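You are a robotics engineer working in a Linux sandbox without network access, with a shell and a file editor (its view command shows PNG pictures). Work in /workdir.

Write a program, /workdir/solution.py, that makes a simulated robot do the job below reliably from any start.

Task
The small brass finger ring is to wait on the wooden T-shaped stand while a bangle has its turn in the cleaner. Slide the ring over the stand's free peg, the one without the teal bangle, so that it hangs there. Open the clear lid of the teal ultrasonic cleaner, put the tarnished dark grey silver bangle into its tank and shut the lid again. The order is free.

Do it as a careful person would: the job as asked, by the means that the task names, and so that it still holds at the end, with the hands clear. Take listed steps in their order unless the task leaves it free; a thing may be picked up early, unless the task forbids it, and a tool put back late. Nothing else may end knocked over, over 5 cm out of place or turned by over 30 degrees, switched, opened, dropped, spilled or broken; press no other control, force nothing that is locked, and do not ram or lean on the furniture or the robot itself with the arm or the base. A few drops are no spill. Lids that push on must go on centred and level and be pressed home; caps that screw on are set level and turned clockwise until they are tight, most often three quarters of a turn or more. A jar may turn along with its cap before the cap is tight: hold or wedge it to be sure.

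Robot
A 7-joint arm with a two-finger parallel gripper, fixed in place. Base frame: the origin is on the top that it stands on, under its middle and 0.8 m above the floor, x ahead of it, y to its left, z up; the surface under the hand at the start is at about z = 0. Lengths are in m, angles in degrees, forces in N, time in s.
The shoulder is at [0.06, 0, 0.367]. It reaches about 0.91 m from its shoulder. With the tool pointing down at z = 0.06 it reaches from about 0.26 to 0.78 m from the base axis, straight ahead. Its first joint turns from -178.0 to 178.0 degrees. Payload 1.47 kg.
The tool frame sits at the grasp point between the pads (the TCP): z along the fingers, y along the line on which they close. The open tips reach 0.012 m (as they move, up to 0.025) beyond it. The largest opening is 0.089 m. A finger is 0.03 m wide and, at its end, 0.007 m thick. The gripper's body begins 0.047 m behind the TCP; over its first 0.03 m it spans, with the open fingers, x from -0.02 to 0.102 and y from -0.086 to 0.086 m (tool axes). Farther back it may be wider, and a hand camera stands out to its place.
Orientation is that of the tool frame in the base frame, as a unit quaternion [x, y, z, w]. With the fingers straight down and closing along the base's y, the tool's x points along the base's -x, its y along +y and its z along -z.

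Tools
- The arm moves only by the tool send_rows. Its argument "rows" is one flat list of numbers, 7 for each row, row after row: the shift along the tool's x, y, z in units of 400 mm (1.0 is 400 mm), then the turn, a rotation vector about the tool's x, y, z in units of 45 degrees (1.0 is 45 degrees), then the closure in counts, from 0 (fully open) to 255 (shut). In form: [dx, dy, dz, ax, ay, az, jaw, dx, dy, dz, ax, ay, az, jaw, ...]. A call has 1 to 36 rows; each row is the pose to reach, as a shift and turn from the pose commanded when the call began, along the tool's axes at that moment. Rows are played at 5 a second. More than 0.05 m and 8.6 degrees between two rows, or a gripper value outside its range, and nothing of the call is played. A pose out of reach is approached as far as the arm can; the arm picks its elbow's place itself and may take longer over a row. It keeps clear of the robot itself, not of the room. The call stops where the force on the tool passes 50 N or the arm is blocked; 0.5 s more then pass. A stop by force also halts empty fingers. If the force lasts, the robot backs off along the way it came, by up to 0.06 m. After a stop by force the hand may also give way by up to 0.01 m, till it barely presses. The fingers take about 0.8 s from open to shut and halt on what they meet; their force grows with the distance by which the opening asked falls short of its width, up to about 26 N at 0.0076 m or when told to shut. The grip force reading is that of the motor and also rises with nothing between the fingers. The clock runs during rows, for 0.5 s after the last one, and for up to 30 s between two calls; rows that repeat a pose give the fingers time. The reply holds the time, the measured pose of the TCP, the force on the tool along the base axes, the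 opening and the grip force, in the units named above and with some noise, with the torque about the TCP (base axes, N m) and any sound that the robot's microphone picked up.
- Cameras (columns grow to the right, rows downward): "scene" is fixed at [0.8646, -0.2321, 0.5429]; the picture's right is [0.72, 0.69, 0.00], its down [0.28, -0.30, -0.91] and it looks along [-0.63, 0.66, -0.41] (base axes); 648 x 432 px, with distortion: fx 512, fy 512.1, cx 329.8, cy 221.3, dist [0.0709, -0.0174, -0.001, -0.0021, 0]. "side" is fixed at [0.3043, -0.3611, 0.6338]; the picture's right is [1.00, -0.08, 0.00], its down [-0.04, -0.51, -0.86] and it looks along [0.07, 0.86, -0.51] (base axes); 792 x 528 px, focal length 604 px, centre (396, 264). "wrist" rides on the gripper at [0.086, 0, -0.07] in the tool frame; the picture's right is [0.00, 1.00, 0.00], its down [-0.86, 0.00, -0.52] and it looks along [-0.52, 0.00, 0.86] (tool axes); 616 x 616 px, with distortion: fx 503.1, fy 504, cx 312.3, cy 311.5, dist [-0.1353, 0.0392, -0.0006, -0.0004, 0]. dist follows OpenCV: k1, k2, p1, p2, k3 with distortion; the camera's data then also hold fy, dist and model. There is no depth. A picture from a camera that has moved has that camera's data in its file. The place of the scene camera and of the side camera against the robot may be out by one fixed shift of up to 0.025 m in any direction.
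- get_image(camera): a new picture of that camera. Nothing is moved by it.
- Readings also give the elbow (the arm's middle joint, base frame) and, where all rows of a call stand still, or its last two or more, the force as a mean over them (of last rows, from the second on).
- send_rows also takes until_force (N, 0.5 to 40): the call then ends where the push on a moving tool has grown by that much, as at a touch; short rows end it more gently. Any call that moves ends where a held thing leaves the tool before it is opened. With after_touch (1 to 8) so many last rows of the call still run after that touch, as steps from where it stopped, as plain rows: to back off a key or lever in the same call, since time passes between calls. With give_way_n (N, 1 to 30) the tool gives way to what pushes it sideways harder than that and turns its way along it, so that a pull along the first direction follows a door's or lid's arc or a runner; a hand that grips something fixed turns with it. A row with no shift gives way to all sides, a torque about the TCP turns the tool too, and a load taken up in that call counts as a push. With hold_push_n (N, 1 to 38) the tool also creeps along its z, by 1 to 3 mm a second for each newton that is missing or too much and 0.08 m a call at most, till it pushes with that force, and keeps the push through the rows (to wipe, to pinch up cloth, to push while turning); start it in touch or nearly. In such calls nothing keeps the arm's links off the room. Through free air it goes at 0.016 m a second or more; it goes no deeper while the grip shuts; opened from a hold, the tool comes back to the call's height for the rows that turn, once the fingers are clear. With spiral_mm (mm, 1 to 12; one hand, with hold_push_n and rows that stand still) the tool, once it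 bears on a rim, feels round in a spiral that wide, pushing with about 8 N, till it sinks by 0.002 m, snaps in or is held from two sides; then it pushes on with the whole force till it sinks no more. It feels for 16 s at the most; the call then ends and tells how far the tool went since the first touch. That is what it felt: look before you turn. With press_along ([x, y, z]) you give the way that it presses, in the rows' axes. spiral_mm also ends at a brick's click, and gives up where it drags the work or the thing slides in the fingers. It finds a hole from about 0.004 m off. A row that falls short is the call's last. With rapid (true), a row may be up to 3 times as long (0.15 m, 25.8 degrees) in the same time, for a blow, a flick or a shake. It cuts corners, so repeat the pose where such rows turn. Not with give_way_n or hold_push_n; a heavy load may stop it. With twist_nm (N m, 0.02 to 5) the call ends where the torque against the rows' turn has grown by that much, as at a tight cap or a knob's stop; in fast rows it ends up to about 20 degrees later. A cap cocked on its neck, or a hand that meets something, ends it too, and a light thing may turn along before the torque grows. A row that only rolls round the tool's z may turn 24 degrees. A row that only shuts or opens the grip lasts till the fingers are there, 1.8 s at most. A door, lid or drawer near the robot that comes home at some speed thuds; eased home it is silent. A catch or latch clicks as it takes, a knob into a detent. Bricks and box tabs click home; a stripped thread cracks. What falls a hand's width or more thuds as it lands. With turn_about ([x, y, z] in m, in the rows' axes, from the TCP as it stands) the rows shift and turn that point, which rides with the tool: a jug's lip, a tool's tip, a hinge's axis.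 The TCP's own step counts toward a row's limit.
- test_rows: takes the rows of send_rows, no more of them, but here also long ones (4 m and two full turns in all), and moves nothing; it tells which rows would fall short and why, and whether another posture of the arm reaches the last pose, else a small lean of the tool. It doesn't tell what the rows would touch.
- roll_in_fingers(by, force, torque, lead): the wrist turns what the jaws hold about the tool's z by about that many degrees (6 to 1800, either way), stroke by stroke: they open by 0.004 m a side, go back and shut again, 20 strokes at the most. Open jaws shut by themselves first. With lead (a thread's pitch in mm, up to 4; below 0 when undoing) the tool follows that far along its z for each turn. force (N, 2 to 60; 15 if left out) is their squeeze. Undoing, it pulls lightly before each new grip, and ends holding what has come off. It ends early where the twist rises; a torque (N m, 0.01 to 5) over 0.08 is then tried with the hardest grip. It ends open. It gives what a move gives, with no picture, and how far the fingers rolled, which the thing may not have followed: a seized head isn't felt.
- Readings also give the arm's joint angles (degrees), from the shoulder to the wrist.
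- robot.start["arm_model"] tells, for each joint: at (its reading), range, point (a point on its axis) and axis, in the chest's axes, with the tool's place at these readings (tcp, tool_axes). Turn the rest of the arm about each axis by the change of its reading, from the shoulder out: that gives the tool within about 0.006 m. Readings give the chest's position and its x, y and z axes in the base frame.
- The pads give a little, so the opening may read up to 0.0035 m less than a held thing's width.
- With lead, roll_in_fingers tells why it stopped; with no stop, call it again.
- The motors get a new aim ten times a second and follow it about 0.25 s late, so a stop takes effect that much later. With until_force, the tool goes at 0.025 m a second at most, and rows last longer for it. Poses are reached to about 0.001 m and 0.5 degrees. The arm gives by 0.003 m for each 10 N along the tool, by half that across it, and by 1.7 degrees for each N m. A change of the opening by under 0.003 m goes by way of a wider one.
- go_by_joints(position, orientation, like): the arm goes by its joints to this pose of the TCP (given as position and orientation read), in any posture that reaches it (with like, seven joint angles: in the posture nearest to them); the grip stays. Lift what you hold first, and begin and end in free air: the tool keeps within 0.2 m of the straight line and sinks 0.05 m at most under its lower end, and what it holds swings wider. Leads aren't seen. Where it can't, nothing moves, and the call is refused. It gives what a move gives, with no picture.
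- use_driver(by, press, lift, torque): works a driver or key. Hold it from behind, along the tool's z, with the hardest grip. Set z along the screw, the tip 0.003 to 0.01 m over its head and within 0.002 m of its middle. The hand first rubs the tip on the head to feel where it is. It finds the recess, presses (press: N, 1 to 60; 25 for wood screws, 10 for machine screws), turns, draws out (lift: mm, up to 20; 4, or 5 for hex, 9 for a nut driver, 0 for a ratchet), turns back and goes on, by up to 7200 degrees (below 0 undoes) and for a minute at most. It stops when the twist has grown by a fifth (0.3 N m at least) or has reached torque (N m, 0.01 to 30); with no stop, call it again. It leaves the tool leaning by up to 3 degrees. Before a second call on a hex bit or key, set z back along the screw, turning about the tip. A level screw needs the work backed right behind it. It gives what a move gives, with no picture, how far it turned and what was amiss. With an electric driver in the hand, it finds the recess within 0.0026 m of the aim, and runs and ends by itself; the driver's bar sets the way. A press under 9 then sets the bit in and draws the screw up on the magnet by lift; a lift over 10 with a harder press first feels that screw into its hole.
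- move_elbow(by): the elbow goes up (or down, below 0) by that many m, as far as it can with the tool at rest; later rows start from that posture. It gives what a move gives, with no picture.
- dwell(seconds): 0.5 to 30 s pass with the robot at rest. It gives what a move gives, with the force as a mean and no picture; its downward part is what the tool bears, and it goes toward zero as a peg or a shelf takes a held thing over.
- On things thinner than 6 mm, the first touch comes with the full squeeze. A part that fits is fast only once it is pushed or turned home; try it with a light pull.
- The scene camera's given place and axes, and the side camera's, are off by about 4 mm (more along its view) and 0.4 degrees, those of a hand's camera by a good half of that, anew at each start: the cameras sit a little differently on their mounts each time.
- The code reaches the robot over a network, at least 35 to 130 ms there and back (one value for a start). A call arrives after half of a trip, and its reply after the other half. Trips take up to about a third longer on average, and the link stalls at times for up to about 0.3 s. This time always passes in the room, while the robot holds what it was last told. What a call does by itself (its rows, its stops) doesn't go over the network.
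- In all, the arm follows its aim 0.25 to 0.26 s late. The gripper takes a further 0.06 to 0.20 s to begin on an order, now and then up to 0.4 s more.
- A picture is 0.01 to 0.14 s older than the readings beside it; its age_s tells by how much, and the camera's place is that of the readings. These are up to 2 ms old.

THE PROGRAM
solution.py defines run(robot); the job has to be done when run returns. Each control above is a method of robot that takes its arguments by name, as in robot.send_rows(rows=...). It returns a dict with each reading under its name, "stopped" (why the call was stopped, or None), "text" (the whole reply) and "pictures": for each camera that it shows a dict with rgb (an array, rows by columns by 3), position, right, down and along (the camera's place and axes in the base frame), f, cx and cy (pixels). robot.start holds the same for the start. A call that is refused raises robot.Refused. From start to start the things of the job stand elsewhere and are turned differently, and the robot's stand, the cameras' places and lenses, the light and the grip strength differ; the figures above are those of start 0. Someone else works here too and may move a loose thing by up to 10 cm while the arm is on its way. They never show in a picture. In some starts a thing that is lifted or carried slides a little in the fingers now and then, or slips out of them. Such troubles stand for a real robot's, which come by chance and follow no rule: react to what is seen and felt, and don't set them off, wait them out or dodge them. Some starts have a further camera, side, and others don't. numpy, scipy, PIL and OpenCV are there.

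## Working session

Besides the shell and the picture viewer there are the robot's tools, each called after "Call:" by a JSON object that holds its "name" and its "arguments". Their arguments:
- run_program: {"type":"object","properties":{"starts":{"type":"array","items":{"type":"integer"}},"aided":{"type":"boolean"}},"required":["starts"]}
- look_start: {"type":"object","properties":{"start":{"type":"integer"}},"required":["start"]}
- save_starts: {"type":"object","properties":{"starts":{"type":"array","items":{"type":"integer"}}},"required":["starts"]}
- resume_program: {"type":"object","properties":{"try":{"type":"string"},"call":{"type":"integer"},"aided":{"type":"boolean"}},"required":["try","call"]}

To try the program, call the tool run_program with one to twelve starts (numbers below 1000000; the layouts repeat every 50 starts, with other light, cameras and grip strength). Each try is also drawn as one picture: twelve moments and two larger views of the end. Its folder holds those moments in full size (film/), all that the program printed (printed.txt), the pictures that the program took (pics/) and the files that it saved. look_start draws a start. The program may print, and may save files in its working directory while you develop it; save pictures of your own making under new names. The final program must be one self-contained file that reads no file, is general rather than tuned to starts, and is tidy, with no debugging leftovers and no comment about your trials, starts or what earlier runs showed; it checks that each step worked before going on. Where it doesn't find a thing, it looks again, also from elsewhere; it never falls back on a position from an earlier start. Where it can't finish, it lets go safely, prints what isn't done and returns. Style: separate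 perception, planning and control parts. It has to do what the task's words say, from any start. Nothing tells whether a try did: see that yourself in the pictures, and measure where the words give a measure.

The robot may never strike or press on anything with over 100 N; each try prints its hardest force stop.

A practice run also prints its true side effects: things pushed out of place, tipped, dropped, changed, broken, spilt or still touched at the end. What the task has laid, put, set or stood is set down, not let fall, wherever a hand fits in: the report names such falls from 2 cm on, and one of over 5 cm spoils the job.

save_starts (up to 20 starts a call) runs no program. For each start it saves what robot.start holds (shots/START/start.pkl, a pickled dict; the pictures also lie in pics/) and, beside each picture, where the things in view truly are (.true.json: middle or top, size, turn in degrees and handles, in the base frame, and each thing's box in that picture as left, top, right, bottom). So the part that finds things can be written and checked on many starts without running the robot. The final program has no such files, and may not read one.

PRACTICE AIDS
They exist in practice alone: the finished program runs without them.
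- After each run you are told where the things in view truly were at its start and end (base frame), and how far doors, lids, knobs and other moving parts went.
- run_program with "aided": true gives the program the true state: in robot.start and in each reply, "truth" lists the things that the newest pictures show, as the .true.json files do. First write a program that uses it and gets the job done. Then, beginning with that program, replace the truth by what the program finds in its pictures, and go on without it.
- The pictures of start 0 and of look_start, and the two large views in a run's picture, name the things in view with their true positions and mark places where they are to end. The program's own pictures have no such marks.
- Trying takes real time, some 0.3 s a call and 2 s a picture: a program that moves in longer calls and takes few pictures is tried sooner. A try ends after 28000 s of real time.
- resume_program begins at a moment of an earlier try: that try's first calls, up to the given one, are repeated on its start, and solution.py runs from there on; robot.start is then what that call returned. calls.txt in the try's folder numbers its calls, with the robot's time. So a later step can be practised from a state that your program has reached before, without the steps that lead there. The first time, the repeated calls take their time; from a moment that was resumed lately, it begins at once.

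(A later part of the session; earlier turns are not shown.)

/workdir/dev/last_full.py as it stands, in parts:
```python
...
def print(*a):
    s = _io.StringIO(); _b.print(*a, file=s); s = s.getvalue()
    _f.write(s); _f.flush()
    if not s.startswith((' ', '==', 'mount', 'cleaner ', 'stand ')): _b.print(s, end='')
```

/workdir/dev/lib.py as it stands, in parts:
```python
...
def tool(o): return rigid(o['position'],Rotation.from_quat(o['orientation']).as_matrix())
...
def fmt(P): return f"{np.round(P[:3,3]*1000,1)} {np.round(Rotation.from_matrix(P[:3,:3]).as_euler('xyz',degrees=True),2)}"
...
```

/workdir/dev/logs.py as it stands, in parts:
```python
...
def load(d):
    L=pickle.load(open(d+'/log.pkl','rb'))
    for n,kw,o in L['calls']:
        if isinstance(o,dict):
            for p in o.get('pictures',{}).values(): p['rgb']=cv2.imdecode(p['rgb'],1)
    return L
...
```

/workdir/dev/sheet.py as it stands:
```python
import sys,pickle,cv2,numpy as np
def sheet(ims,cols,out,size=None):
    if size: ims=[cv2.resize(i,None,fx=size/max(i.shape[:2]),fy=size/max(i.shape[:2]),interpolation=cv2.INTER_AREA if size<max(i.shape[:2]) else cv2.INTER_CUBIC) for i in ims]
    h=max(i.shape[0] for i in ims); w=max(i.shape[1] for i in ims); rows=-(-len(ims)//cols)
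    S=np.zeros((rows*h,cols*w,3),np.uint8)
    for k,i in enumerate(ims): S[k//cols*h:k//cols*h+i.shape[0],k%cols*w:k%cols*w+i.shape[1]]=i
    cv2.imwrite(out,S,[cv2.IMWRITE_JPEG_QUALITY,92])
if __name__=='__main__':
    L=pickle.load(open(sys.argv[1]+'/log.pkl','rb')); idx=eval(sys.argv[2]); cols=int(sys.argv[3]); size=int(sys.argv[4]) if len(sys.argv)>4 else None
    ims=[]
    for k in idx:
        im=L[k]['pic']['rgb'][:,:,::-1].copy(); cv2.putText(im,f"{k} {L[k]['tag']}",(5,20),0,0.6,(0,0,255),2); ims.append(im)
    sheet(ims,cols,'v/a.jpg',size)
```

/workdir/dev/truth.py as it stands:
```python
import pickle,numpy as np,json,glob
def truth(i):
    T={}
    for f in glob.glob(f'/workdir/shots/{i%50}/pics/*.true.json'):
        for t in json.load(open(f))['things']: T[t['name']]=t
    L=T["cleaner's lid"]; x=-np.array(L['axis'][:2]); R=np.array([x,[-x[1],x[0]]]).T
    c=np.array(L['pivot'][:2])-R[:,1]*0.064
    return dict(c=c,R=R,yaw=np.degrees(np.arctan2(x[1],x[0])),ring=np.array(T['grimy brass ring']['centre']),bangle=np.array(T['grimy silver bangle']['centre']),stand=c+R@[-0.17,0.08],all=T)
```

```bash
cd /workdir && grep -n "" runs/030_start4/dev.txt | sed -n 18,190p | cut -c1-170
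```

```text
18:    lid at 97.8 [ 63.1  41.5 -23.3  78.1  -1.2  57.9  45.5] [-0.5 -0.4  0.4]
19:    travel [559.6 322.7 243. ] [-180.   -13.1 -101.7] [ 38.  37.  -2.  78.  -8.  75. 140.] legs 2
20:  cleaner [560.7 359.6  -0.3] [ 0.   0.  -0.1] support 0.82 317
21:    tab [-0.  -1.4 -0.1] [ 0. -0.  0.] support 0.28 58 contrast 0.75
22:== hang_ring
23:    travel [396.9 309.9 259.2] [-175.2  -71.1   85.7] [  18.    4.    0.  145.   95.   65. -146.] legs 6
24:  stand [389.  447.4   1.2] [1.8 1.7 0.3] support 0.79 466
25:    teal 1.00 0.00
26:    travel [327.3  53.5 200.3] [-180.   -31.1  109.2] [  -6.  -15.   -2.  157.   32.   58. -140.] legs 2
27:    ring [0.3161 0.0867 0.002 ] strength 1.55 support 0.98 96 [0.126 0.06 ] mismatch 0.14
28:    travel [343.2   8.3 186. ] [-180.     3.9  -71.3] [ -1. -21.   0. 164.   6.  39.  66.] legs 4
29:    ring [0.3161 0.0867 0.002 ] strength 1.55 support 0.98 96 [0.125 0.06 ] mismatch 0.14
30:    ring [0.3181 0.087  0.002 ] strength 1.62 support 0.97 96 [0.127 0.063] mismatch 0.12
31:    reach (255, 0, 0.0325, 0.024, True) cost 0.31
32:    travel [316.1  86.7 164.6] [-180.   -0. -105.] [ 18. -21.   1. 168.   1.  32. 123.] legs 1
33:    ring [0.3172 0.087  0.002 ] strength 1.89 support 0.92 96 [0.146 0.069] mismatch 0.30
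34:    ring [0.3171 0.087  0.002 ] strength 1.85 support 0.92 96 [0.142 0.067] mismatch 0.27
35:      trim [0.6 0.4 0.1] 0.31
36:    touch [0.2 0.7 0.1] growth 0.0004
37:    gripped 0.0241 11.0 [ 0.2  0.4 -0.3]
38:      low 0 (0.1, 0.9) 11 room 0.014 doubt 5
39:   [stop] 65 send_rows stopped in row 7: the held thing left the tool; the commanded pose is now the measured one
40:move: stopped in row 7: the held thing left the tool; the commanded pose is now the measured one
41:hang_ring: the ring has not got to the rim
42:check_hold: the ring slipped out of the fingers
43:    travel [397.4 309.3 256.8] [-174.6  -71.7   85.2] [  17.    5.    0.  145.   95.   66. -147.] legs 5
44:  stand [389.  447.8   0.9] [1.9 1.7 0.3] support 0.79 465
45:    teal 1.00 0.00
46:    hanging [ 51.6 -27.5 206.9] [93.1 -0.   0.3] support 0.26 96
47:    travel [397.3 309.2 256.3] [-174.6  -71.8   85.2] [  17.    5.    0.  145.   95.   66. -147.] legs 1
48:  stand [389.  447.8   0.9] [1.9 1.7 0.4] support 0.78 465
49:    teal 1.00 0.00
50:    travel [437.1 373.6 276.3] [-180.   -13.1  129.3] [ 39.  14.   1. 108.  15.  58. -97.] legs 2
51:    ring [0.4531 0.3676 0.002 ] strength 1.34 support 0.98 96 [0.112 0.057] mismatch 0.18
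52:    ring [0.4613 0.4904 0.002 ] strength 0.13 support 0.23 96 [0.07  0.051] mismatch 0.64
53:    ring [0.4509 0.3696 0.0144] strength 1.29 support 0.81 96 [0.109 0.056] mismatch 0.21
54:    travel [450.9 284.7 186. ] [-180.     3.9  -91.9] [ 36.  13.  -0. 127.   5.  38. 123.] legs 4
55:    ring [0.4531 0.3676 0.002 ] strength 1.37 support 0.97 96 [0.112 0.057] mismatch 0.18
56:    ring [0.461  0.4905 0.002 ] strength 0.12 support 0.21 96 [0.07  0.051] mismatch 0.63
57:    ring [0.4509 0.3696 0.0144] strength 1.29 support 0.81 96 [0.109 0.056] mismatch 0.21
58:    ring [0.4551 0.3682 0.002 ] strength 1.61 support 0.81 96 [0.114 0.058] mismatch 0.17
59:    ring [0.4546 0.3596 0.014 ] strength 0.43 support 0.53 96 [0.115 0.059] mismatch 0.15
60:    reach (0, 58, 0.0325, 0.024, False) cost 17.99
61:    travel [213.7 367.6 166.8] [-180.  -58.   -0.] [100.  15.  -7. 142. -72.  61. 153.] legs 3
62:    ring [0.4548 0.3684 0.002 ] strength 1.97 support 0.96 96 [0.124 0.05 ] mismatch 0.25
63:    ring [0.4547 0.3685 0.002 ] strength 2.18 support 0.89 96 [0.134 0.057] mismatch 0.23
64:      trim [-0.5  0.2 -0.1] 0.19
65:    touch [ 0.8 -0.7 -6.1] growth 0.0004
66:hang_ring: the fingertips landed on something beside the ring
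67:    travel [397.5 309.2 256.3] [-174.5  -71.9   85.2] [  17.    5.    0.  145.   95.   66. -147.] legs 6
68:  stand [388.7 448.    1.1] [1.9 1.8 0.6] support 0.79 465
69:    teal 1.00 0.00
70:    hanging [ 51.3 -28.4 207. ] [94.9 -0.1  2.8] support 0.29 96
71:    travel [398.  309.5 256.5] [-174.3  -71.8   85.2] [  17.    5.    0.  145.   95.   66. -147.] legs 1
72:  stand [388.5 448.    0.9] [1.9 1.8 0.6] support 0.79 464
73:    teal 1.00 0.00
74:    travel [478.3 339.7 200.3] [-180.   -31.1  133.1] [  25.   28.    3.  103.   33.   62. -124.] legs 2
75:    ring [0.4536 0.3679 0.002 ] strength 1.60 support 0.98 96 [0.123 0.066] mismatch 0.06
76:    ring [0.4536 0.3678 0.0142] strength 1.40 support 0.65 96 [0.122 0.066] mismatch 0.06
77:    travel [451.4 285.1 186. ] [-180.     3.9  -92. ] [ 36.  13.  -0. 127.   5.  38. 123.] legs 5
78:    ring [0.4536 0.3679 0.002 ] strength 1.58 support 0.98 96 [0.122 0.066] mismatch 0.06
79:    ring [0.4374 0.5138 0.002 ] strength 0.12 support 0.21 96 [0.098 0.061] mismatch 0.28
80:    ring [0.4536 0.3678 0.0142] strength 1.40 support 0.65 96 [0.122 0.066] mismatch 0.06
81:    ring [0.4554 0.368  0.002 ] strength 1.53 support 0.80 96 [0.114 0.058] mismatch 0.17
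82:    ring [0.455  0.3595 0.0139] strength 0.33 support 0.53 96 [0.116 0.058] mismatch 0.16
83:    reach (0, 58, 0.0325, 0.024, False) cost 20.56
84:    travel [214.2 367.9 166.8] [-180.  -58.   -0.] [100.  15.  -7. 142. -72.  61. 152.] legs 3
85:    ring [0.4548 0.3686 0.002 ] strength 1.94 support 0.90 96 [0.122 0.057] mismatch 0.16
86:    ring [0.4546 0.3683 0.002 ] strength 2.05 support 0.92 96 [0.133 0.073] mismatch 0.15
87:      trim [ 0.6 -0.   0.5] 0.19
88:    touch [ 1.7 -0.2 -4.7] growth 0.0004
89:hang_ring: the fingertips landed on something beside the ring
90:    travel [397.8 309.5 256.3] [-174.3  -71.8   85.1] [  17.    5.    0.  145.   95.   66. -147.] legs 6
91:  stand [388.6 441.4   1.5] [0.1 1.7 0.4] support 0.94 469
92:    teal 1.00 0.00
93:    hanging [ 51.4  13.5 207. ] [97.4 -0.2  3. ] support 0.28 96
94:    travel [397.  310.8 261.1] [-175.1  -70.1   85.8] [  18.    3.    0.  145.   94.   64. -145.] legs 1
95:  stand [388.5 441.2   1.5] [0.1 1.7 0.4] support 0.93 465
96:    teal 1.00 0.00
97:    travel [478.9 340.  200.3] [-180.   -31.1  133. ] [  25.   28.    3.  103.   33.   62. -124.] legs 2
98:    ring [0.4536 0.3682 0.002 ] strength 1.56 support 0.98 96 [0.121 0.064] mismatch 0.07
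99:    ring [0.4349 0.5106 0.002 ] strength 0.10 support 0.20 96 [0.101 0.055] mismatch 0.29
100:    ring [0.4536 0.368  0.0174] strength 1.37 support 0.55 96 [0.12  0.064] mismatch 0.08
101:    travel [451.4 285.3 186. ] [-180.     3.9  -91.9] [ 36.  13.  -0. 127.   5.  38. 123.] legs 5
102:    ring [0.4536 0.3682 0.002 ] strength 1.54 support 0.98 96 [0.121 0.064] mismatch 0.07
103:    ring [0.4351 0.5104 0.002 ] strength 0.11 support 0.17 96 [0.101 0.055] mismatch 0.29
104:    ring [0.4536 0.368  0.0174] strength 1.37 support 0.55 96 [0.12  0.064] mismatch 0.08
105:    ring [0.4553 0.3685 0.002 ] strength 1.57 support 0.81 96 [0.113 0.059] mismatch 0.16
106:    ring [0.4547 0.3575 0.0174] strength 0.82 support 0.53 96 [0.116 0.06 ] mismatch 0.13
107:    reach None cost inf
108:    reach ('[435.9 359.5  24.1] [-129.9   14.5  -39.5]', array([-0.032, -0.021,  0.   ])) cost 1.96
109:    travel [353.4 202.4 164.4] [-129.9   14.5  -39.5] [ 23.  -7.   0. 165. 124.  37. -49.] legs 3
110:      trim [ 0.8 -0.1  0.5] 0.11
111:    drag touch [0.7 0.6 0.1]
112:    travel [447.6 319.4 200.3] [-180.   -31.1  133.8] [  25.   22.    3.  112.   34.   60. -127.] legs 2
113:    ring [0.4469 0.3647 0.002 ] strength 1.58 support 0.96 96 [0.12  0.066] mismatch 0.05
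114:    ring [0.4457 0.3636 0.0177] strength 1.36 support 0.54 96 [0.119 0.065] mismatch 0.06
115:    travel [445.1 281.8 186. ] [-180.     3.9  -91.7] [ 36.  12.  -0. 128.   5.  38. 123.] legs 5
116:    ring [0.4469 0.3647 0.002 ] strength 1.53 support 0.96 96 [0.12  0.066] mismatch 0.05
117:    ring [0.4457 0.3636 0.0177] strength 1.36 support 0.54 96 [0.119 0.065] mismatch 0.06
118:    ring [0.4487 0.3652 0.002 ] strength 1.59 support 0.76 96 [0.108 0.056] mismatch 0.23
119:    ring [0.4481 0.3539 0.0176] strength 0.39 support 0.50 96 [0.116 0.061] mismatch 0.13
120:    reach (15, 58, 0.0325, 0.024, False) cost 13.05
121:hang_ring: there is no clear way to where the hand has to go
122:    travel [397.1 310.8 261.1] [-175.   -70.    85.6] [  18.    3.    0.  145.   94.   64. -145.] legs 5
123:  stand [388.5 441.2   1.3] [0.1 1.7 0.5] support 0.94 465
124:    teal 1.00 0.00
125:    hanging [ 51.1 -29.  206.9] [91.7  0.  -1. ] support 0.25 96
126:    travel [397.2 310.7 260.9] [-175.1  -70.1   85.9] [  18.    4.    0.  145.   94.   64. -145.] legs 1
127:  stand [388.5 441.3   1.3] [0.1 1.7 0.5] support 0.94 465
128:    teal 1.00 0.00
129:    travel [472.3 336.8 200.3] [-180.   -31.1  133.3] [  25.   27.    3.  105.   33.   61. -124.] legs 2
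130:    ring [0.447  0.3648 0.002 ] strength 1.54 support 0.96 96 [0.12  0.065] mismatch 0.06
131:    ring [0.447  0.3647 0.0175] strength 1.15 support 0.53 96 [0.118 0.064] mismatch 0.08
132:    ring [0.45   0.4927 0.0177] strength 0.11 support 0.20 96 [0.049 0.026] mismatch 1.00
133:    travel [445.1 281.9 186. ] [-180.     3.9  -91.7] [ 36.  12.  -0. 128.   5.  38. 123.] legs 5
134:    ring [0.447  0.3648 0.002 ] strength 1.53 support 0.96 96 [0.12  0.065] mismatch 0.06
135:    ring [0.447  0.3647 0.0175] strength 1.15 support 0.53 96 [0.118 0.064] mismatch 0.08
136:    ring [0.45   0.4927 0.0177] strength 0.11 support 0.20 96 [0.049 0.026] mismatch 1.00
137:    ring [0.4486 0.365  0.002 ] strength 1.57 support 0.78 96 [0.112 0.057] mismatch 0.18
138:    ring [0.448  0.354  0.0174] strength 0.35 support 0.52 96 [0.115 0.06 ] mismatch 0.14
139:    reach (15, 58, 0.0325, 0.024, False) cost 14.46
140:hang_ring: there is no clear way to where the hand has to go
141:    travel [397.1 310.8 260.9] [-175.1  -70.1   85.9] [  18.    4.    0.  145.   94.   64. -145.] legs 5
142:  stand [389.3 441.9   1.7] [0.2 1.6 0.3] support 0.94 467
143:    teal 1.00 0.00
144:    hanging [ 51.  -29.2 206.9] [92.4  0.  -0. ] support 0.24 96
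145:    travel [397.3 311.1 261.1] [-175.3  -70.1   85.8] [  18.    3.    0.  145.   94.   64. -145.] legs 1
146:  stand [388.5 441.7   1.6] [0.2 1.7 0.4] support 0.95 467
147:    teal 1.00 0.00
148:    travel [472.3 336.9 200.3] [-180.   -31.1  133.3] [  25.   27.    3.  105.   33.   61. -124.] legs 2
149:    ring [0.4467 0.365  0.002 ] strength 1.57 support 0.95 96 [0.122 0.066] mismatch 0.05
150:    ring [0.4468 0.3649 0.0177] strength 1.24 support 0.55 96 [0.119 0.065] mismatch 0.06
151:    ring [0.4492 0.4916 0.0179] strength 0.14 support 0.21 96 [0.056 0.03 ] mismatch 0.91
152:    travel [444.9 282.2 186. ] [-180.     3.9  -91.7] [ 36.  12.  -0. 128.   5.  38. 123.] legs 5
153:    ring [0.4467 0.365  0.002 ] strength 1.54 support 0.95 96 [0.121 0.066] mismatch 0.05
154:    ring [0.4494 0.4992 0.002 ] strength 0.12 support 0.20 96 [0.068 0.035] mismatch 0.75
155:    ring [0.4504 0.5186 0.002 ] strength 0.10 support 0.19 96 [0.097 0.054] mismatch 0.34
156:    ring [0.4468 0.3649 0.0177] strength 1.24 support 0.55 96 [0.119 0.065] mismatch 0.06
157:    ring [0.4492 0.4916 0.0179] strength 0.14 support 0.21 96 [0.056 0.03 ] mismatch 0.91
158:    ring [0.4488 0.3646 0.002 ] strength 1.63 support 0.80 96 [0.113 0.057] mismatch 0.18
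159:    ring [0.4482 0.3534 0.0176] strength 0.35 support 0.50 96 [0.116 0.059] mismatch 0.15
160:    reach (15, 58, 0.0325, 0.024, False) cost 15.31
161:hang_ring: there is no clear way to where the hand has to go
162:    travel [397.3 311.1 261.1] [-175.   -70.1   85.7] [  18.    4.    0.  145.   94.   64. -145.] legs 5
163:  stand [388.6 441.5   1.5] [0.1 1.7 0.4] support 0.94 466
164:    teal 1.00 0.00
165:    hanging [ 51.  -29.  206.9] [91.7  0.  -0.1] support 0.26 96
166:== load_bangle
167:    travel [424.5 -56.  200.3] [-180.   -31.1   87.1] [ -24.    2.    0.  140.   35.   56. -135.] legs 1
168:    bangle [ 0.4265 -0.0208  0.002 ] strength 0.64 support 0.93 96 [0.036 0.016] mismatch 0.67
169:    travel [ 422.4 -103.6  186. ] [-180.     3.9  -93.3] [-18.  -3.   0. 146.   6.  38.  71.] legs 4
170:    bangle [ 0.4265 -0.0208  0.002 ] strength 0.64 support 0.93 96 [0.036 0.016] mismatch 0.67
171:    bangle [ 0.428  -0.0214  0.002 ] strength 0.76 support 0.79 96 [0.034 0.013] mismatch 0.55
172:    reach (240, 0, 0.08, 0.068, True) cost 0.12
173:    travel [426.5 -20.8 155.5] [ 180.    0. -120.] [ -3.  -0.  -0. 150.   0.  30. 117.] legs 1
174:    bangle [ 0.4272 -0.0211  0.002 ] strength 0.91 support 0.89 96 [0.043 0.018] mismatch 0.81
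175:    bangle [ 0.4269 -0.0209  0.002 ] strength 0.97 support 0.78 96 [0.042 0.017] mismatch 0.78
176:      trim [ 0.5 -0.3  0. ] 0.26
177:    touch [0.9 0.2 3.4] growth 0.0036
178:    gripped 0.0681 10.4 [ 0.6 -0.1 -0.3]
179:      low 0 (0.1, 0.9) 9 room 0.012 doubt 0
180:    tank touch 0.0016
181:    travel [529.8 338.1 238. ] [-180.   -31.1   35.7] [ 36.  14.  -0. 130.  -0.   5.   0.] legs 4
182:  cleaner [560.  360.6  -0.3] [ 0.   0.  -0.1] support 0.85 325
183:    tank [(0.3100000023841858, array([3., 1., 0.]))]
184:== shut_lid
185:    swings [(0, 15, 0.151), (0, 25, 0.169)]
186:    travel [553.7 452.6 299. ] [171.9 -14.9   2. ] [ 49.  38.  -2.  70. -16.  68.  52.] legs 2
187:      trim [ 0.4  0.6 -0.3] 0.22
188:      trim [-0.2  0.4  0.8] 0.18
189:    lid at 0.1 [-34.1  68.8  46.  105.5  55.7  46.  -57.9] [-0.2  0.4  0.3]
190:    travel [559.2 323.7 242.8] [-180.   -13.1 -101.6] [ 38.  37.  -2.  78.  -8.  75. 140.] legs 4
```

View /workdir/runs/030_start4/film.png

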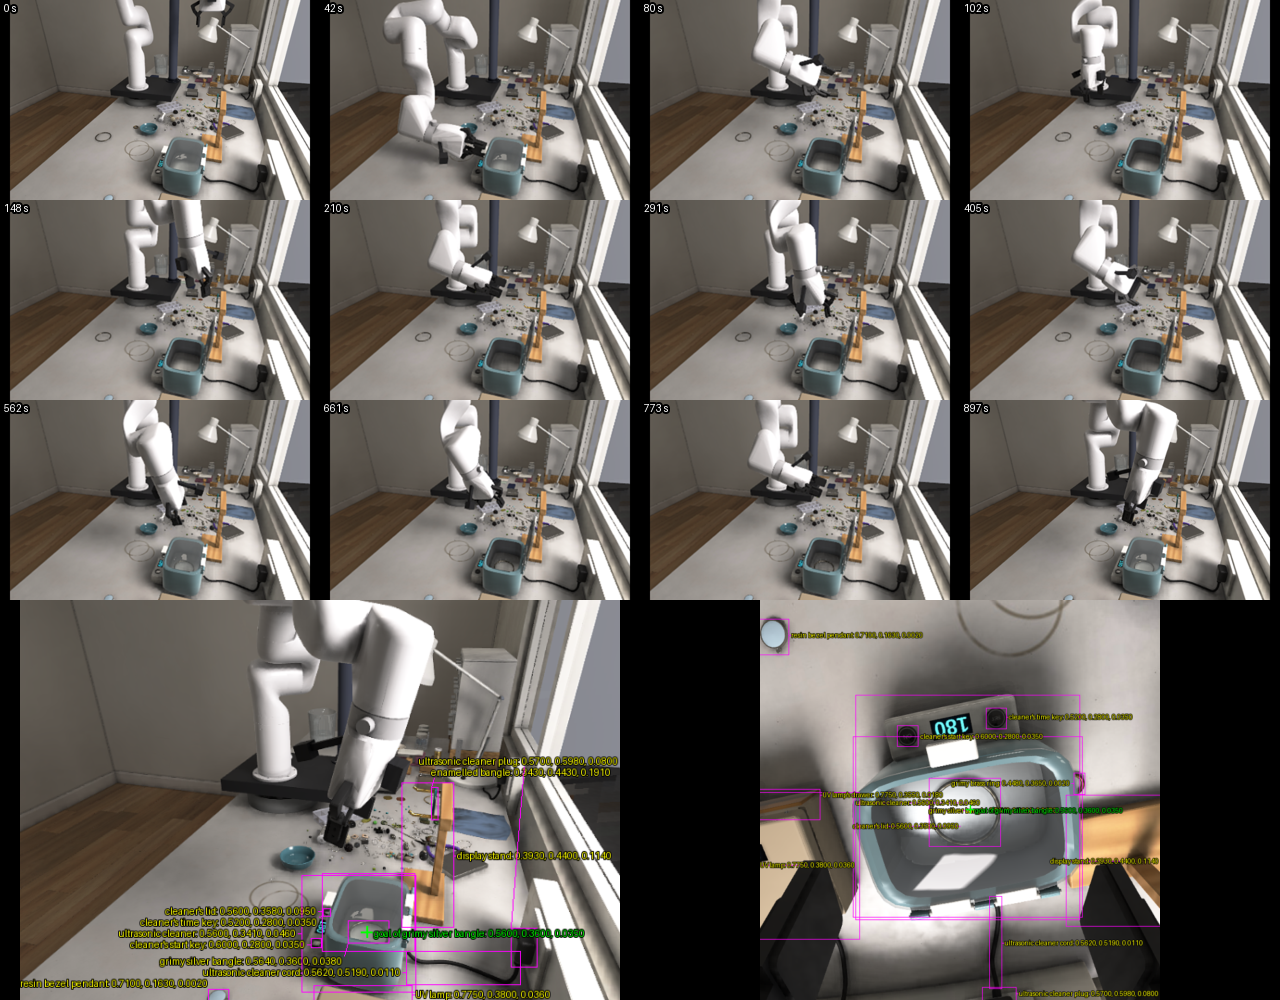

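```bash
cd /workdir && cat dev/logs.py dev/lib.py dev/t30.py; sed -n 60,175p runs/030_start4/calls.txt | cut -c1-150 | head -120
```

```text
import pickle,cv2,numpy as np,glob,sys
sys.path.insert(0,'/workdir/dev')
from sheet import sheet
from truth import truth
def load(d):
    L=pickle.load(open(d+'/log.pkl','rb'))
    for n,kw,o in L['calls']:
        if isinstance(o,dict):
            for p in o.get('pictures',{}).values(): p['rgb']=cv2.imdecode(p['rgb'],1)
    return L
def pics(L):
    last=L['start']; out=[]
    for k,(n,kw,o) in enumerate(L['calls']):
        if not isinstance(o,dict): continue
        if n=='get_image': out.append((k+1,o['pictures'][kw['camera']],last))
        elif 'position' in o: last=o
    return out
if __name__=='__main__':
    ims=[]
    for d in sorted(glob.glob('/workdir/runs/'+sys.argv[1])):
        P=pics(load(d))
        for i in (range(len(P)) if sys.argv[2]=='all' else eval(sys.argv[2])):
            im=P[i][1]['rgb'][:,:,::-1].copy(); cv2.putText(im,f"{d.split('start')[-1]}:{i} c{P[i][0]}",(5,25),0,0.8,(0,0,255),2); ims.append(im)
    sheet(ims,int(sys.argv[3]),'/workdir/v/a.jpg',int(sys.argv[4]))
import sys,glob,time; sys.path.insert(0,'/workdir/dev')
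from logs import *
for _f in sorted(glob.glob('/workdir/src/[0-4]_*.py')): exec(compile(open(_f).read(),_f,'exec'))
np.set_printoptions(precision=4,suppress=True,linewidth=170)
NOM=rigid([0.086,0,-0.07],Rotation.from_matrix(np.array([[0,1,0],[-0.856,0,-0.517],[-0.517,0,0.856]]).T).as_matrix())
def tool(o): return rigid(o['position'],Rotation.from_quat(o['orientation']).as_matrix())
def draw(v,shapes,pose,im=None,scale=1,col=(255,0,255)):
    if im is None: im=cv2.resize(v.rgb[:,:,::-1],None,fx=scale,fy=scale,interpolation=cv2.INTER_CUBIC)
    for s in shapes:
        p,_=s.outline(inverse(pose)@v.pose)
        for u in (v.project(apply(pose,p))+.5)*scale-.5:
            if abs(u).max()<1e4: cv2.circle(im,tuple(np.round(u*16).astype(int)),10,col,-1,cv2.LINE_AA,4)
    return im
def fmt(P): return f"{np.round(P[:3,3]*1000,1)} {np.round(Rotation.from_matrix(P[:3,:3]).as_euler('xyz',degrees=True),2)}"
def views(d):
    L=load(d); P=pics(L); m0=inverse(tool(L['start']))@camera_pose(L['start']['pictures']['wrist'])
    m,s=calibrate_mount([View(P[0][1],tool(P[0][2]),m0,P[0][2]['finger_gap'])],m0)
    return [View(p,tool(o),m,o['finger_gap']) for k,p,o in P]
def crop(v,shapes,pose,half,size=600,edges=None,tone=None):
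    u=v.project(pose[:3,3]); sc=size/(2*half); M=np.array([[sc,0,size/2-sc*u[0]],[0,sc,size/2-sc*u[1]]])
    im=cv2.warpAffine(v.rgb[:,:,::-1],M,(size,size),flags=cv2.INTER_CUBIC)
    for s in shapes:
        p,_=s.outline(inverse(pose)@v.pose)
        for q in v.project(apply(pose,p))@M[:,:2].T+M[:,2]: cv2.circle(im,tuple(np.round(q*16).astype(int)),20,(255,0,255),-1,cv2.LINE_AA,4)
        if edges:
            for q in find_edges(v,s,pose,edges,0.015,tone)[1]@M[:,:2].T+M[:,2]: cv2.circle(im,tuple(np.round(q*16).astype(int)),20,(0,255,0),-1,cv2.LINE_AA,4)
    return im
from lib import *
import io,contextlib
L=load('/workdir/runs/024_start10'); kin=Kinematics(L['start'])
c=shift(0.56,0.36); w=World(); w.cleaner=c; w.stand=c@shift(-0.17,0.08); w.lid=float(sys.argv[2]); w.free_peg=PEG_X
pl=Planner(kin,w,NOM)
class S:
    def doubts(s,p): return np.zeros(p.shape[:-1],bool)
goal=at_cleaner(c,-0.15,-0.05,0.1)
for x,y,z in eval(sys.argv[1]):
    p=c@shift(x/1000,y/1000,z/1000); t=time.time(); out=[]
    for k in range(4):
        with contextlib.redirect_stdout(io.StringIO()):
            g=pl.grasp(RING,p,goal,S(),[])
            if g: out.append('grasp lean %d'%g.lean); break
            try: pose,s=pl.drag(RING,p,S())
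            except Trouble: out.append('X'); break
        p=shift(*s*0.88)@p
        if z==17 and w.distance(p[:3,3]-[0,0,0.004])>0: p[2,3]=0.002
        out.append('tilt %d -> %s'%(np.degrees(np.arccos(-pose[2,2])),(1000*apply(inverse(c),p[:3,3])[:2]).round()))
    print((x,y,z),out,'%.0fs'%(time.time()-t),flush=True)
60 114.3 s get_image
61 116.6 s send_rows
62 118.4 s send_rows
63 120.2 s send_rows
64 124.7 s send_rows
65 126.6 s send_rows
66 128.0 s send_rows
67 129.9 s send_rows
68 132.5 s go_by_joints
69 134.4 s go_by_joints
70 136.3 s go_by_joints
71 138.1 s go_by_joints
72 139.9 s go_by_joints
73 141.0 s dwell
74 141.1 s get_image
75 142.4 s go_by_joints
76 143.4 s dwell
77 143.5 s get_image
78 146.9 s go_by_joints
79 148.4 s go_by_joints
80 149.4 s dwell
81 149.5 s get_image
82 153.4 s go_by_joints
83 155.3 s go_by_joints
84 157.1 s go_by_joints
85 158.9 s go_by_joints
86 160.0 s dwell
87 160.0 s get_image
88 165.5 s go_by_joints
89 167.0 s go_by_joints
90 168.5 s go_by_joints
91 170.3 s send_rows
92 178.1 s send_rows
93 182.2 s send_rows
94 183.3 s dwell
95 183.3 s get_image
96 186.3 s send_rows
97 187.4 s dwell
98 187.4 s get_image
99 189.1 s send_rows
100 192.9 s send_rows
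101 194.7 s send_rows
102 197.5 s go_by_joints
103 199.2 s go_by_joints
104 200.9 s go_by_joints
105 202.7 s go_by_joints
106 204.5 s go_by_joints
107 206.2 s go_by_joints
108 207.3 s dwell
109 207.4 s get_image
110 208.8 s go_by_joints
111 209.8 s dwell
112 209.9 s get_image
113 213.0 s go_by_joints
114 214.3 s go_by_joints
115 215.4 s dwell
116 215.4 s get_image
117 219.5 s go_by_joints
118 221.3 s go_by_joints
119 223.0 s go_by_joints
120 224.8 s go_by_joints
121 226.5 s go_by_joints
122 227.5 s dwell
123 227.6 s get_image
124 233.0 s go_by_joints
125 235.3 s go_by_joints
126 236.8 s go_by_joints
127 238.6 s send_rows
128 246.4 s send_rows
129 250.7 s send_rows
130 251.7 s dwell
131 251.8 s get_image
132 254.8 s send_rows
133 255.8 s dwell
134 255.9 s get_image
135 257.7 s send_rows
136 261.5 s send_rows
137 263.3 s send_rows
138 265.8 s go_by_joints
139 267.5 s go_by_joints
140 269.2 s go_by_joints
141 271.1 s go_by_joints
142 272.9 s go_by_joints
143 274.8 s go_by_joints
144 275.8 s dwell
145 275.9 s get_image
146 277.3 s go_by_joints
147 278.3 s dwell
148 278.4 s get_image
149 281.6 s go_by_joints
150 283.0 s go_by_joints
151 284.1 s dwell
152 284.1 s get_image
153 287.7 s go_by_joints
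154 289.4 s go_by_joints
155 291.2 s go_by_joints
156 292.9 s go_by_joints
157 294.6 s go_by_joints
158 295.7 s dwell
159 295.7 s get_image
160 306.1 s send_rows
161 308.6 s go_by_joints
162 310.5 s go_by_joints
163 312.4 s go_by_joints
164 320.2 s send_rows
165 324.4 s send_rows
166 326.9 s send_rows
167 329.5 s send_rows
168 331.0 s send_rows
169 333.2 s send_rows
170 336.4 s send_rows
171 338.4 s send_rows
172 340.3 s send_rows
173 342.2 s go_by_joints
174 343.8 s go_by_joints
175 344.8 s dwell
```

```bash
cd /workdir && cat > dev/t31.py <<'E'
from lib import *
L=load('/workdir/runs/'+sys.argv[1])
for k in eval(sys.argv[2]):
    n,kw,o=L['calls'][k-1]
    if isinstance(o,dict) and 'position' in o:
        print(k,n,{a:b for a,b in kw.items() if a not in('rows','position','orientation','like')},len(kw.get('rows',[]))//7,fmt(tool(o)),'F',o['wrist_force'],'T',o['torque'],o['finger_gap'],(o['stopped'] or '')[:60])
E
cd dev && python t31.py 030_start4 "list(range(61,68))+list(range(96,102))+list(range(132,138))+list(range(163,173))"; cd ..; python dev/logs.py 030_start4 "range(12,27)" 5 400
```

```text
61 send_rows {'until_force': 3} 8 [316.3  87.   24.9] [ 179.86   -0.18 -105.21] F [-0.3, -1.5, 0.5] T [-0.03, 0.01, -0.01] 0.0322 stopped in row 8: the force on the tool changed by as much a
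62 send_rows {} 3 [316.6  86.9  25.3] [ 179.93   -0.09 -105.21] F [0.1, -0.3, -0.3] T [-0.03, 0.01, 0.0] 0.0241 
63 send_rows {} 6 [318.4  86.2  59.8] [-179.98   -0.16 -104.7 ] F [0.6, 0.2, 0.0] T [0.02, 0.02, 0.06] 0.0241 
64 send_rows {} 13 [407.5 309.3  60.5] [-179.84   -0.    -89.84] F [0.2, 0.7, -0.1] T [-0.04, 0.03, -0.01] 0.0241 
65 send_rows {} 9 [469.2 335.2 128.6] [-179.76   -0.08  -90.  ] F [0.9, -1.3, 0.2] T [0.04, 0.01, 0.02] 0.0196 stopped in row 7: the held thing left the tool; the commande
66 send_rows {} 4 [467.7 335.5 164.2] [-179.84   -0.    -89.84] F [-0.2, 0.3, 0.2] T [0.0, 0.03, -0.02] 0.0196 
67 send_rows {} 3 [467.7 335.5 164. ] [-179.84   -0.    -89.84] F [-0.2, 0.6, 0.4] T [0.0, -0.01, -0.02] 0.0887 
96 send_rows {'until_force': 5} 11 [431.9 368.5  31. ] [-179.9   -57.9    -0.19] F [-0.4, 0.2, -0.3] T [-0.01, 0.0, -0.04] 0.0323 
97 dwell {'seconds': 0.5} 0 [431.6 368.7  31.2] [-179.71  -57.9    -0.29] F [-0.8, -0.2, 0.1] T [0.01, -0.02, 0.03] 0.0323 
99 send_rows {'until_force': 3} 8 [435.9 369.2  29.9] [-179.6   -57.9    -0.48] F [-0.2, -0.5, 0.3] T [0.0, -0.01, 0.03] 0.0323 stopped in row 4: the force on the tool changed by as much a
100 send_rows {} 16 [211.9 367.6 166.1] [179.41 -57.9    0.59] F [0.8, 0.5, -0.5] T [0.03, 0.0, 0.01] 0.033 
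101 send_rows {} 3 [212.1 367.7 166. ] [179.52 -57.9    0.4 ] F [-0.3, 0.0, -0.1] T [0.0, 0.02, 0.0] 0.0888 
132 send_rows {'until_force': 5} 11 [432.9 368.3  31.8] [-179.81  -58.15   -0.11] F [0.4, 0.0, 0.1] T [0.01, 0.0, -0.01] 0.0322 
133 dwell {'seconds': 0.5} 0 [432.6 368.3  31.8] [-179.81  -58.15   -0.11] F [-1.2, -0.2, -1.1] T [0.02, 0.01, 0.02] 0.0322 
135 send_rows {'until_force': 3} 8 [437.4 368.5  29.9] [-179.92  -58.15    0.08] F [0.5, -0.7, 0.0] T [0.02, -0.06, -0.02] 0.0322 stopped in row 5: the force on the tool changed by as much a
136 send_rows {} 16 [213.1 368.5 168.6] [-179.6   -58.     -0.48] F [-0.1, 0.6, 0.6] T [0.01, -0.03, -0.01] 0.0322 
137 send_rows {} 3 [213.2 368.5 168.5] [-179.6   -58.     -0.48] F [-0.6, -0.1, -0.4] T [0.0, -0.01, 0.01] 0.0885 
163 go_by_joints {} 0 [353.  202.5 165. ] [-129.8    14.63  -39.58] F [0.6, 0.1, 0.4] T [-0.02, -0.01, -0.03] 0.0 
164 send_rows {'until_force': 4} 36 [405.3 301.3  75.8] [-129.77   14.59  -39.48] F [-0.1, -0.8, 0.5] T [-0.03, 0.01, 0.0] 0.0 
165 send_rows {'until_force': 4} 18 [432.3 351.   32. ] [-129.9    14.6   -39.61] F [0.2, 0.4, -0.2] T [-0.01, 0.01, -0.01] 0.0 
166 send_rows {'until_force': 2} 10 [436.6 360.1  24.2] [-129.77   14.59  -39.48] F [0.7, -0.9, -0.2] T [-0.02, -0.02, 0.0] 0.0 stopped in row 10: the force on the tool changed by as much 
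167 send_rows {'until_force': 8} 10 [404.4 337.9  22.8] [-129.77   14.59  -39.48] F [0.0, 0.1, -0.4] T [-0.02, -0.03, 0.03] 0.0 
168 send_rows {} 5 [403.8 337.4  31.3] [-129.77   14.59  -39.48] F [0.8, -0.8, 0.3] T [0.01, -0.02, -0.02] 0.0 
169 send_rows {} 8 [431.7 350.7  36.1] [-129.77   14.59  -39.48] F [0.0, -0.2, 0.2] T [-0.01, -0.02, -0.01] 0.0 
170 send_rows {} 13 [352.6 201.  162.8] [-129.77   14.59  -39.48] F [-0.4, 0.0, 0.3] T [0.02, 0.02, 0.03] 0.0 
171 send_rows {} 3 [352.6 201.1 162.7] [-129.77   14.59  -39.48] F [0.0, 0.0, 0.7] T [0.03, 0.01, 0.03] 0.0891 
172 send_rows {} 3 [353.1 200.2 189.3] [-129.77   14.59  -39.48] F [1.2, -0.6, 0.5] T [0.0, -0.03, -0.04] 0.0891 
```

View /workdir/v/a.jpg

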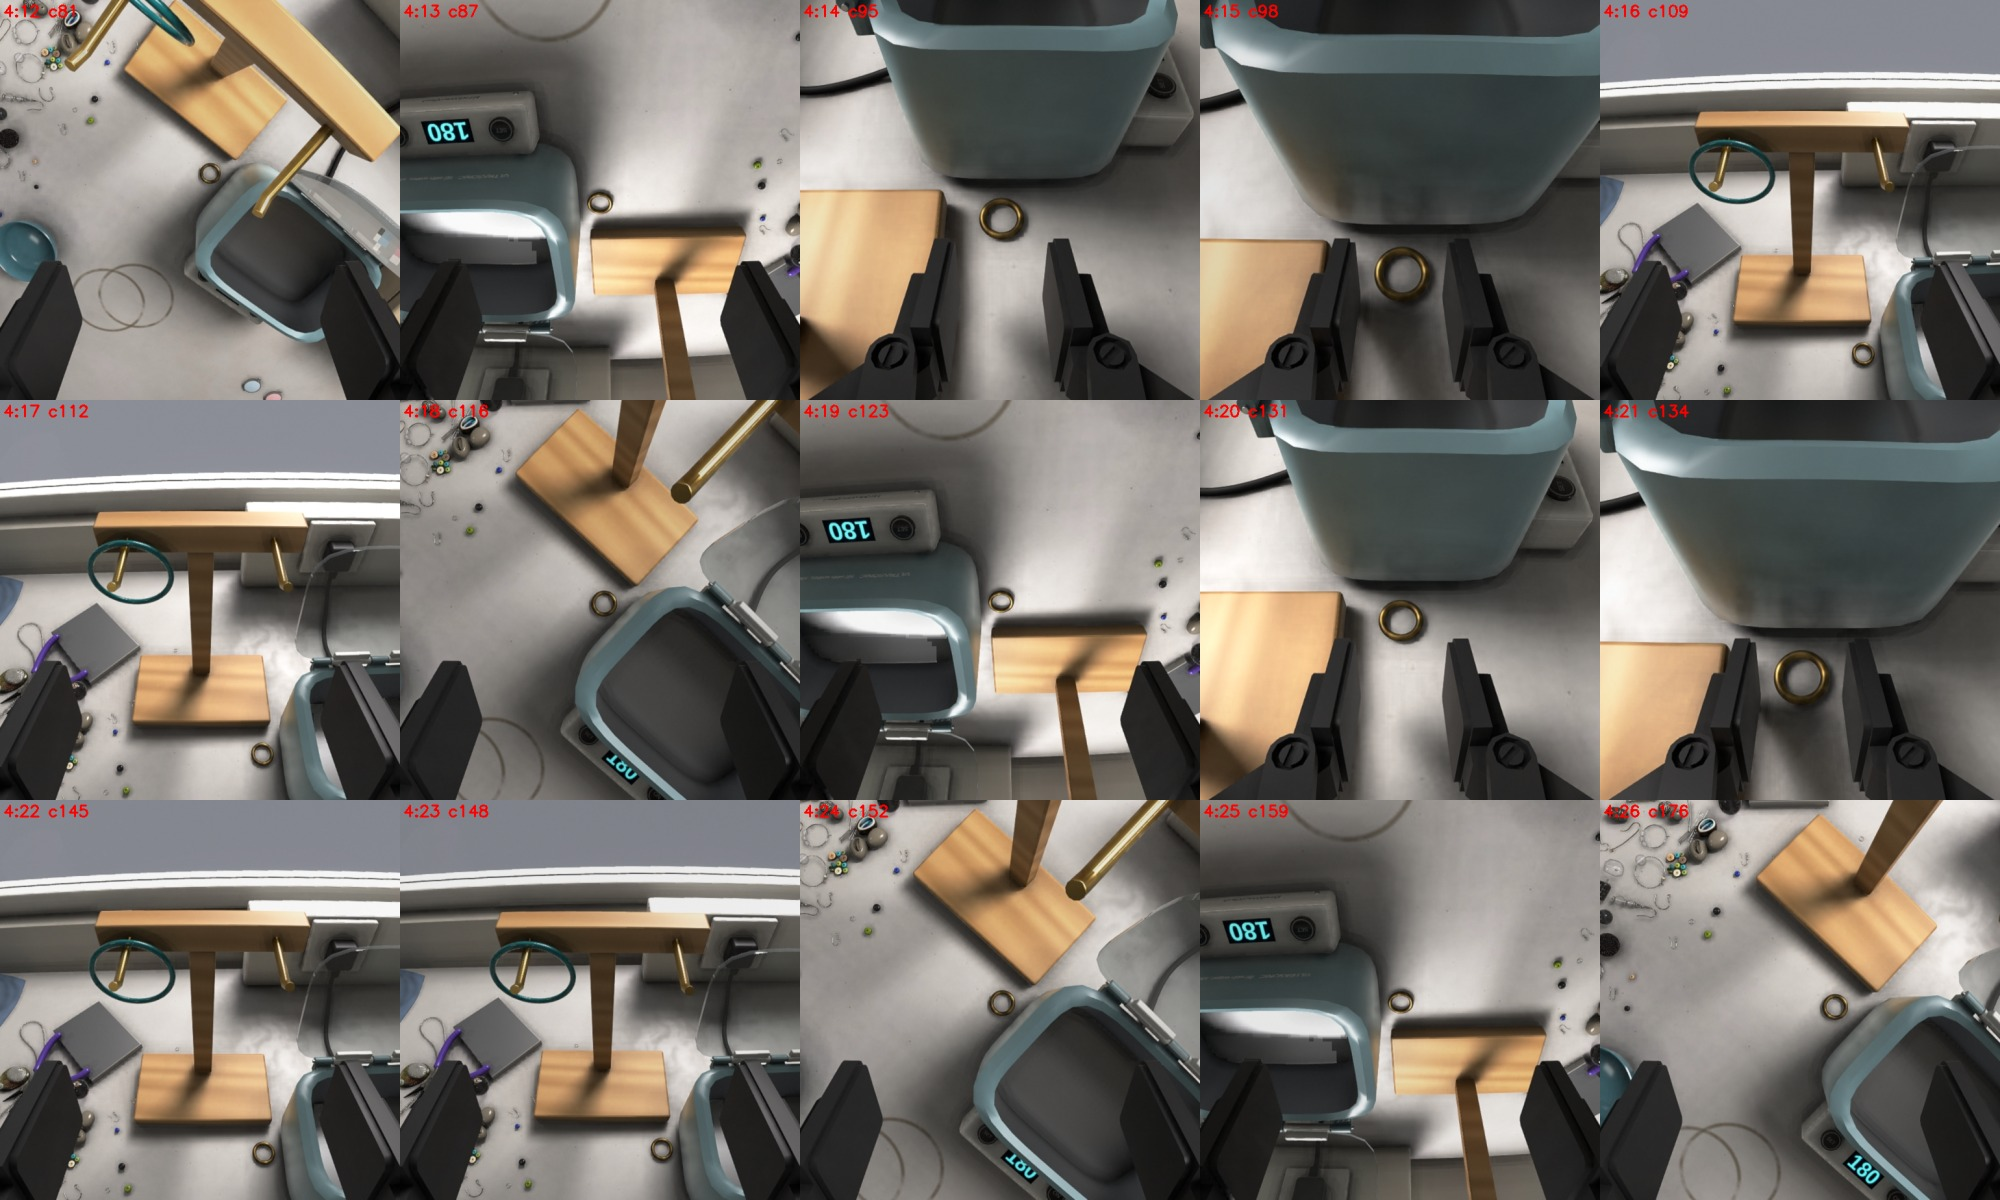

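```bash
cd /workdir && for d in runs/029_* runs/030_* runs/024_* runs/023_*; do echo "$d $(grep -m3 -E '^ *stand' $d/dev.txt | cut -c1-75 | tr '\n' '|')"; done; grep -h -A12 "reach ('" runs/02[6-8]_*/dev.txt | grep -E "reach \(|drag touch|ring \[.*0.9[0-9] 96" | cut -c1-120 | head -60
```

```text
runs/029_start1 stand 0.94 0.91 370|  stand [389.6 441.1   1.4] [0.1 1.5 0.3] support 0.89 465|  stand [390.3 441.1   1.9] [ 0.2  1.5 -0.2] tip [447.8 402.6 218.4] suppor|
runs/029_start25 stand 0.93 0.94 369|  stand [438.8 441.7   1.6] [0.2 1.6 0.2] support 0.95 460|  stand [439.4 441.7   1.8] [ 0.2  1.6 -0.2] tip [497.4 403.2 218.1] suppor|
runs/030_start15 stand 0.4 0.2 366|stand 0.38 0.75 371|stand 0.53 0.81 530|
runs/030_start18 stand 0.77 0.91 369|  stand [389.4 446.1   0.8] [1.6 1.6 0.4] support 0.78 459|  stand [389.2 446.7   1.3] [1.8 1.6 0.5] support 0.75 464|
runs/030_start20 stand 0.97 0.99 370|  stand [338.8 441.7   1.8] [0.3 1.6 0.3] support 0.89 462|  stand [339.2 441.8   1.6] [ 0.2  1.6 -0. ] tip [397.4 403.6 217.9] suppor|
runs/030_start22 stand 0.53 0.02 315|stand 0.36 0.17 471|stand 0.94 0.89 372|
runs/030_start26 stand 0.98 0.85 371|  stand [437.7 440.4   1.6] [0.1 1.8 0.4] support 0.94 469|  stand [440.3 440.5   1.8] [ 0.1  1.5 -0.4] tip [497.8 402.3 218.3] suppor|
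runs/030_start27 stand 0.59 0.92 369|  stand [389.4 448.4   1.7] [2.1 1.5 0.5] support 0.76 462|  stand [389.6 448.5   1.2] [1.9 1.6 0.3] tip [447.7 404.  216.3] support 0|
runs/030_start28 stand 0.95 0.88 373|  stand [440.1 441.7   1. ] [0.1 1.5 0.2] support 0.87 460|  stand [440.  441.5   1.7] [0.3 1.4 0.2] tip [497.6 403.  218.2] support 0|
runs/030_start29 stand 0.94 0.9 368|  stand [389.6 441.2   1.2] [0.1 1.5 0.3] support 0.85 455|  stand [390.  441.    1.7] [0.2 1.5 0. ] tip [447.6 402.8 218.2] support 0|
runs/030_start4 stand 0.85 0.91 369|  stand [389.  447.4   1.2] [1.8 1.7 0.3] support 0.79 466|  stand [389.  447.8   0.9] [1.9 1.7 0.3] support 0.79 465|
runs/030_start5 stand 0.95 0.97 374|  stand [339.2 441.2   1.7] [0.2 1.6 0.2] support 0.96 471|  stand [339.8 441.2   2. ] [ 0.2  1.6 -0.2] tip [397.6 402.6 218.4] suppor|
runs/030_start7 stand 0.58 0.03 300|stand 0.36 0.02 470|stand 0.96 0.93 372|
runs/030_start9 stand 0.44 0.07 224|stand 0.28 0.15 269|stand 0.81 0.86 369|
runs/024_start10 stand 0.58 0.17 280|stand 0.47 0.03 426|stand 0.94 0.91 374|
runs/024_start2 stand 0.84 0.86 371|  stand [340.  441.7   1.7] [0.3 1.4 0.2] support 0.94 460|  stand [340.  441.6   1.7] [0.3 1.5 0.1] tip [397.7 403.1 218. ] support 0|
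runs/023_start10 stand 0.59 0.16 285|stand 0.46 0.03 435|stand 0.93 0.91 373|
runs/023_start2 stand 0.83 0.85 368|  stand [340.  442.    2.1] [0.4 1.4 0.2] support 0.93 460|
runs/023_start20 stand 0.97 0.98 374|  stand [339.4 441.4   2.1] [0.3 1.6 0.3] support 0.88 461|
runs/023_start22 stand 0.54 0.0 300|stand 0.36 0.05 464|stand 0.94 0.89 372|
runs/023_start5 stand 0.95 0.98 372|  stand [339.3 440.6   1.9] [0.1 1.6 0.1] support 0.96 473|
runs/023_start7 stand 0.59 0.03 305|stand 0.36 0.01 477|stand 0.96 0.93 370|
    reach ('[479.8 355.3  59.6] [-177.    -3.    -0.2]', array([0.034, 0.007, 0.   ])) cost 0.68
    drag touch [0.4 0.1 5.3]
    ring [0.4634 0.3546 0.0369] strength 1.69 support 0.95 96 [0.122 0.064] mismatch 0.08
    reach ('[480.7 352.6  59.6] [177.   -3.    0.2]', array([ 0.034, -0.007,  0.   ])) cost 0.72
    drag touch [0.5 0.8 5.4]
    ring [0.4681 0.3529 0.0369] strength 1.71 support 0.92 96 [0.12  0.063] mismatch 0.09
    reach ('[481.9 355.1  60.9] [-177.   -10.    -0.5]', array([ 0.018, -0.004,  0.   ])) cost 0.66
    drag touch [-0.4  0.6  5.3]
    ring [0.4688 0.3504 0.0369] strength 1.62 support 0.91 96 [0.119 0.061] mismatch 0.12
    reach ('[464.2 349.7  60.9] [177.   10.   -0.5]', array([0.018, 0.004, 0.   ])) cost 0.62
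    drag touch [0.7 0.3 5.2]
    ring [0.4795 0.3526 0.0369] strength 1.69 support 0.94 96 [0.123 0.063] mismatch 0.09
    reach ('[483.2 356.4  62.2] [176.8  22.  -91.2]', array([ 0.018, -0.004,  0.   ])) cost 0.61
    drag touch [ 0.4 -1.8  5.6]
    reach ('[492.4 357.2  62.2] [176.8  22.  -91.2]', array([0.018, 0.004, 0.   ])) cost 0.61
    drag touch [ 0.3 -0.8  5.6]
    ring [0.4997 0.3529 0.0369] strength 1.68 support 0.95 96 [0.119 0.06 ] mismatch 0.12
    reach (285, 0, 0.0325, 0.024, True) cost 0.52
    reach ('[381.7 336.9  24.7] [ 177.    -3.  -179.8]', array([-0.034, -0.007,  0.   ])) cost 0.72
    drag touch [0.6 0.2 4.2]
    ring [0.3977 0.3332 0.002 ] strength 1.65 support 0.94 96 [0.131 0.066] mismatch 0.14
    reach (210, 0, 0.0325, 0.024, True) cost 1.80
    ring [0.3972 0.3347 0.002 ] strength 1.98 support 0.97 96 [0.143 0.073] mismatch 0.27
    ring [0.3973 0.3348 0.002 ] strength 2.09 support 0.96 96 [0.149 0.075] mismatch 0.35
    reach ('[489.3 361.7  26.8] [-142.3   16.1  -94.2]', array([-0.032, -0.021,  0.   ])) cost 1.14
    drag touch [ 0.2 -0.8 -1.4]
    ring [0.4702 0.3359 0.002 ] strength 1.10 support 0.90 96 [0.119 0.056] mismatch 0.18
    reach (225, 0, 0.0325, 0.024, True) cost 1.42
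    ring [0.4695 0.3358 0.002 ] strength 1.64 support 0.91 96 [0.141 0.063] mismatch 0.26
    ring [0.4696 0.3357 0.002 ] strength 1.86 support 0.91 96 [0.137 0.064] mismatch 0.21
    reach ('[392.9 345.5  23.9] [-130.2   13.2  -73.6]', array([-0.037, -0.007,  0.   ])) cost 1.65
    drag touch [ 0.3  0.4 -0.2]
    reach ('[388.6 348.6  26.8] [-142.3   16.1  -96.7]', array([-0.037, -0.007,  0.   ])) cost 0.99
    drag touch [ 0.1 -0.  -0.9]
    ring [0.3644 0.3338 0.002 ] strength 1.52 support 0.91 96 [0.125 0.062] mismatch 0.12
    ring [0.3644 0.3338 0.002 ] strength 1.53 support 0.90 96 [0.125 0.062] mismatch 0.12
    reach (195, 0, 0.0325, 0.024, True) cost 1.57
    reach ('[491.2 392.9  42.6] [-146.4  -42.8    9.4]', array([-0.032, -0.021,  0.   ])) cost 15.90
    drag touch [0.4 0.  1.8]
    reach ('[467.7 355.7  62.3] [155.5  10.9 -98.7]', array([ 0.017, -0.011,  0.   ])) cost 0.63
    drag touch [0.6 0.2 1.4]
    reach ('[473.2 352.1  62.3] [155.5  10.9 -91.2]', array([0.017, 0.011, 0.   ])) cost 0.76
    drag touch [-0.4  0.2  1.7]
    reach ('[480.8 344.5  62.7] [ 167.7  -11.7 -106.2]', array([0.02 , 0.004, 0.   ])) cost 0.72
    drag touch [0.3 0.5 1.9]
    reach (270, 0, 0.0325, 0.024, True) cost 0.65
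    reach ('[393.  394.1  44.3] [-162.4   46.6 -110.7]', array([-0.021, -0.032,  0.   ])) cost 4.67
    drag touch [ 0.2  0.2 -0.1]
    ring [0.3994 0.3849 0.0181] strength 0.42 support 0.91 96 [0.129 0.072] mismatch 0.11
```

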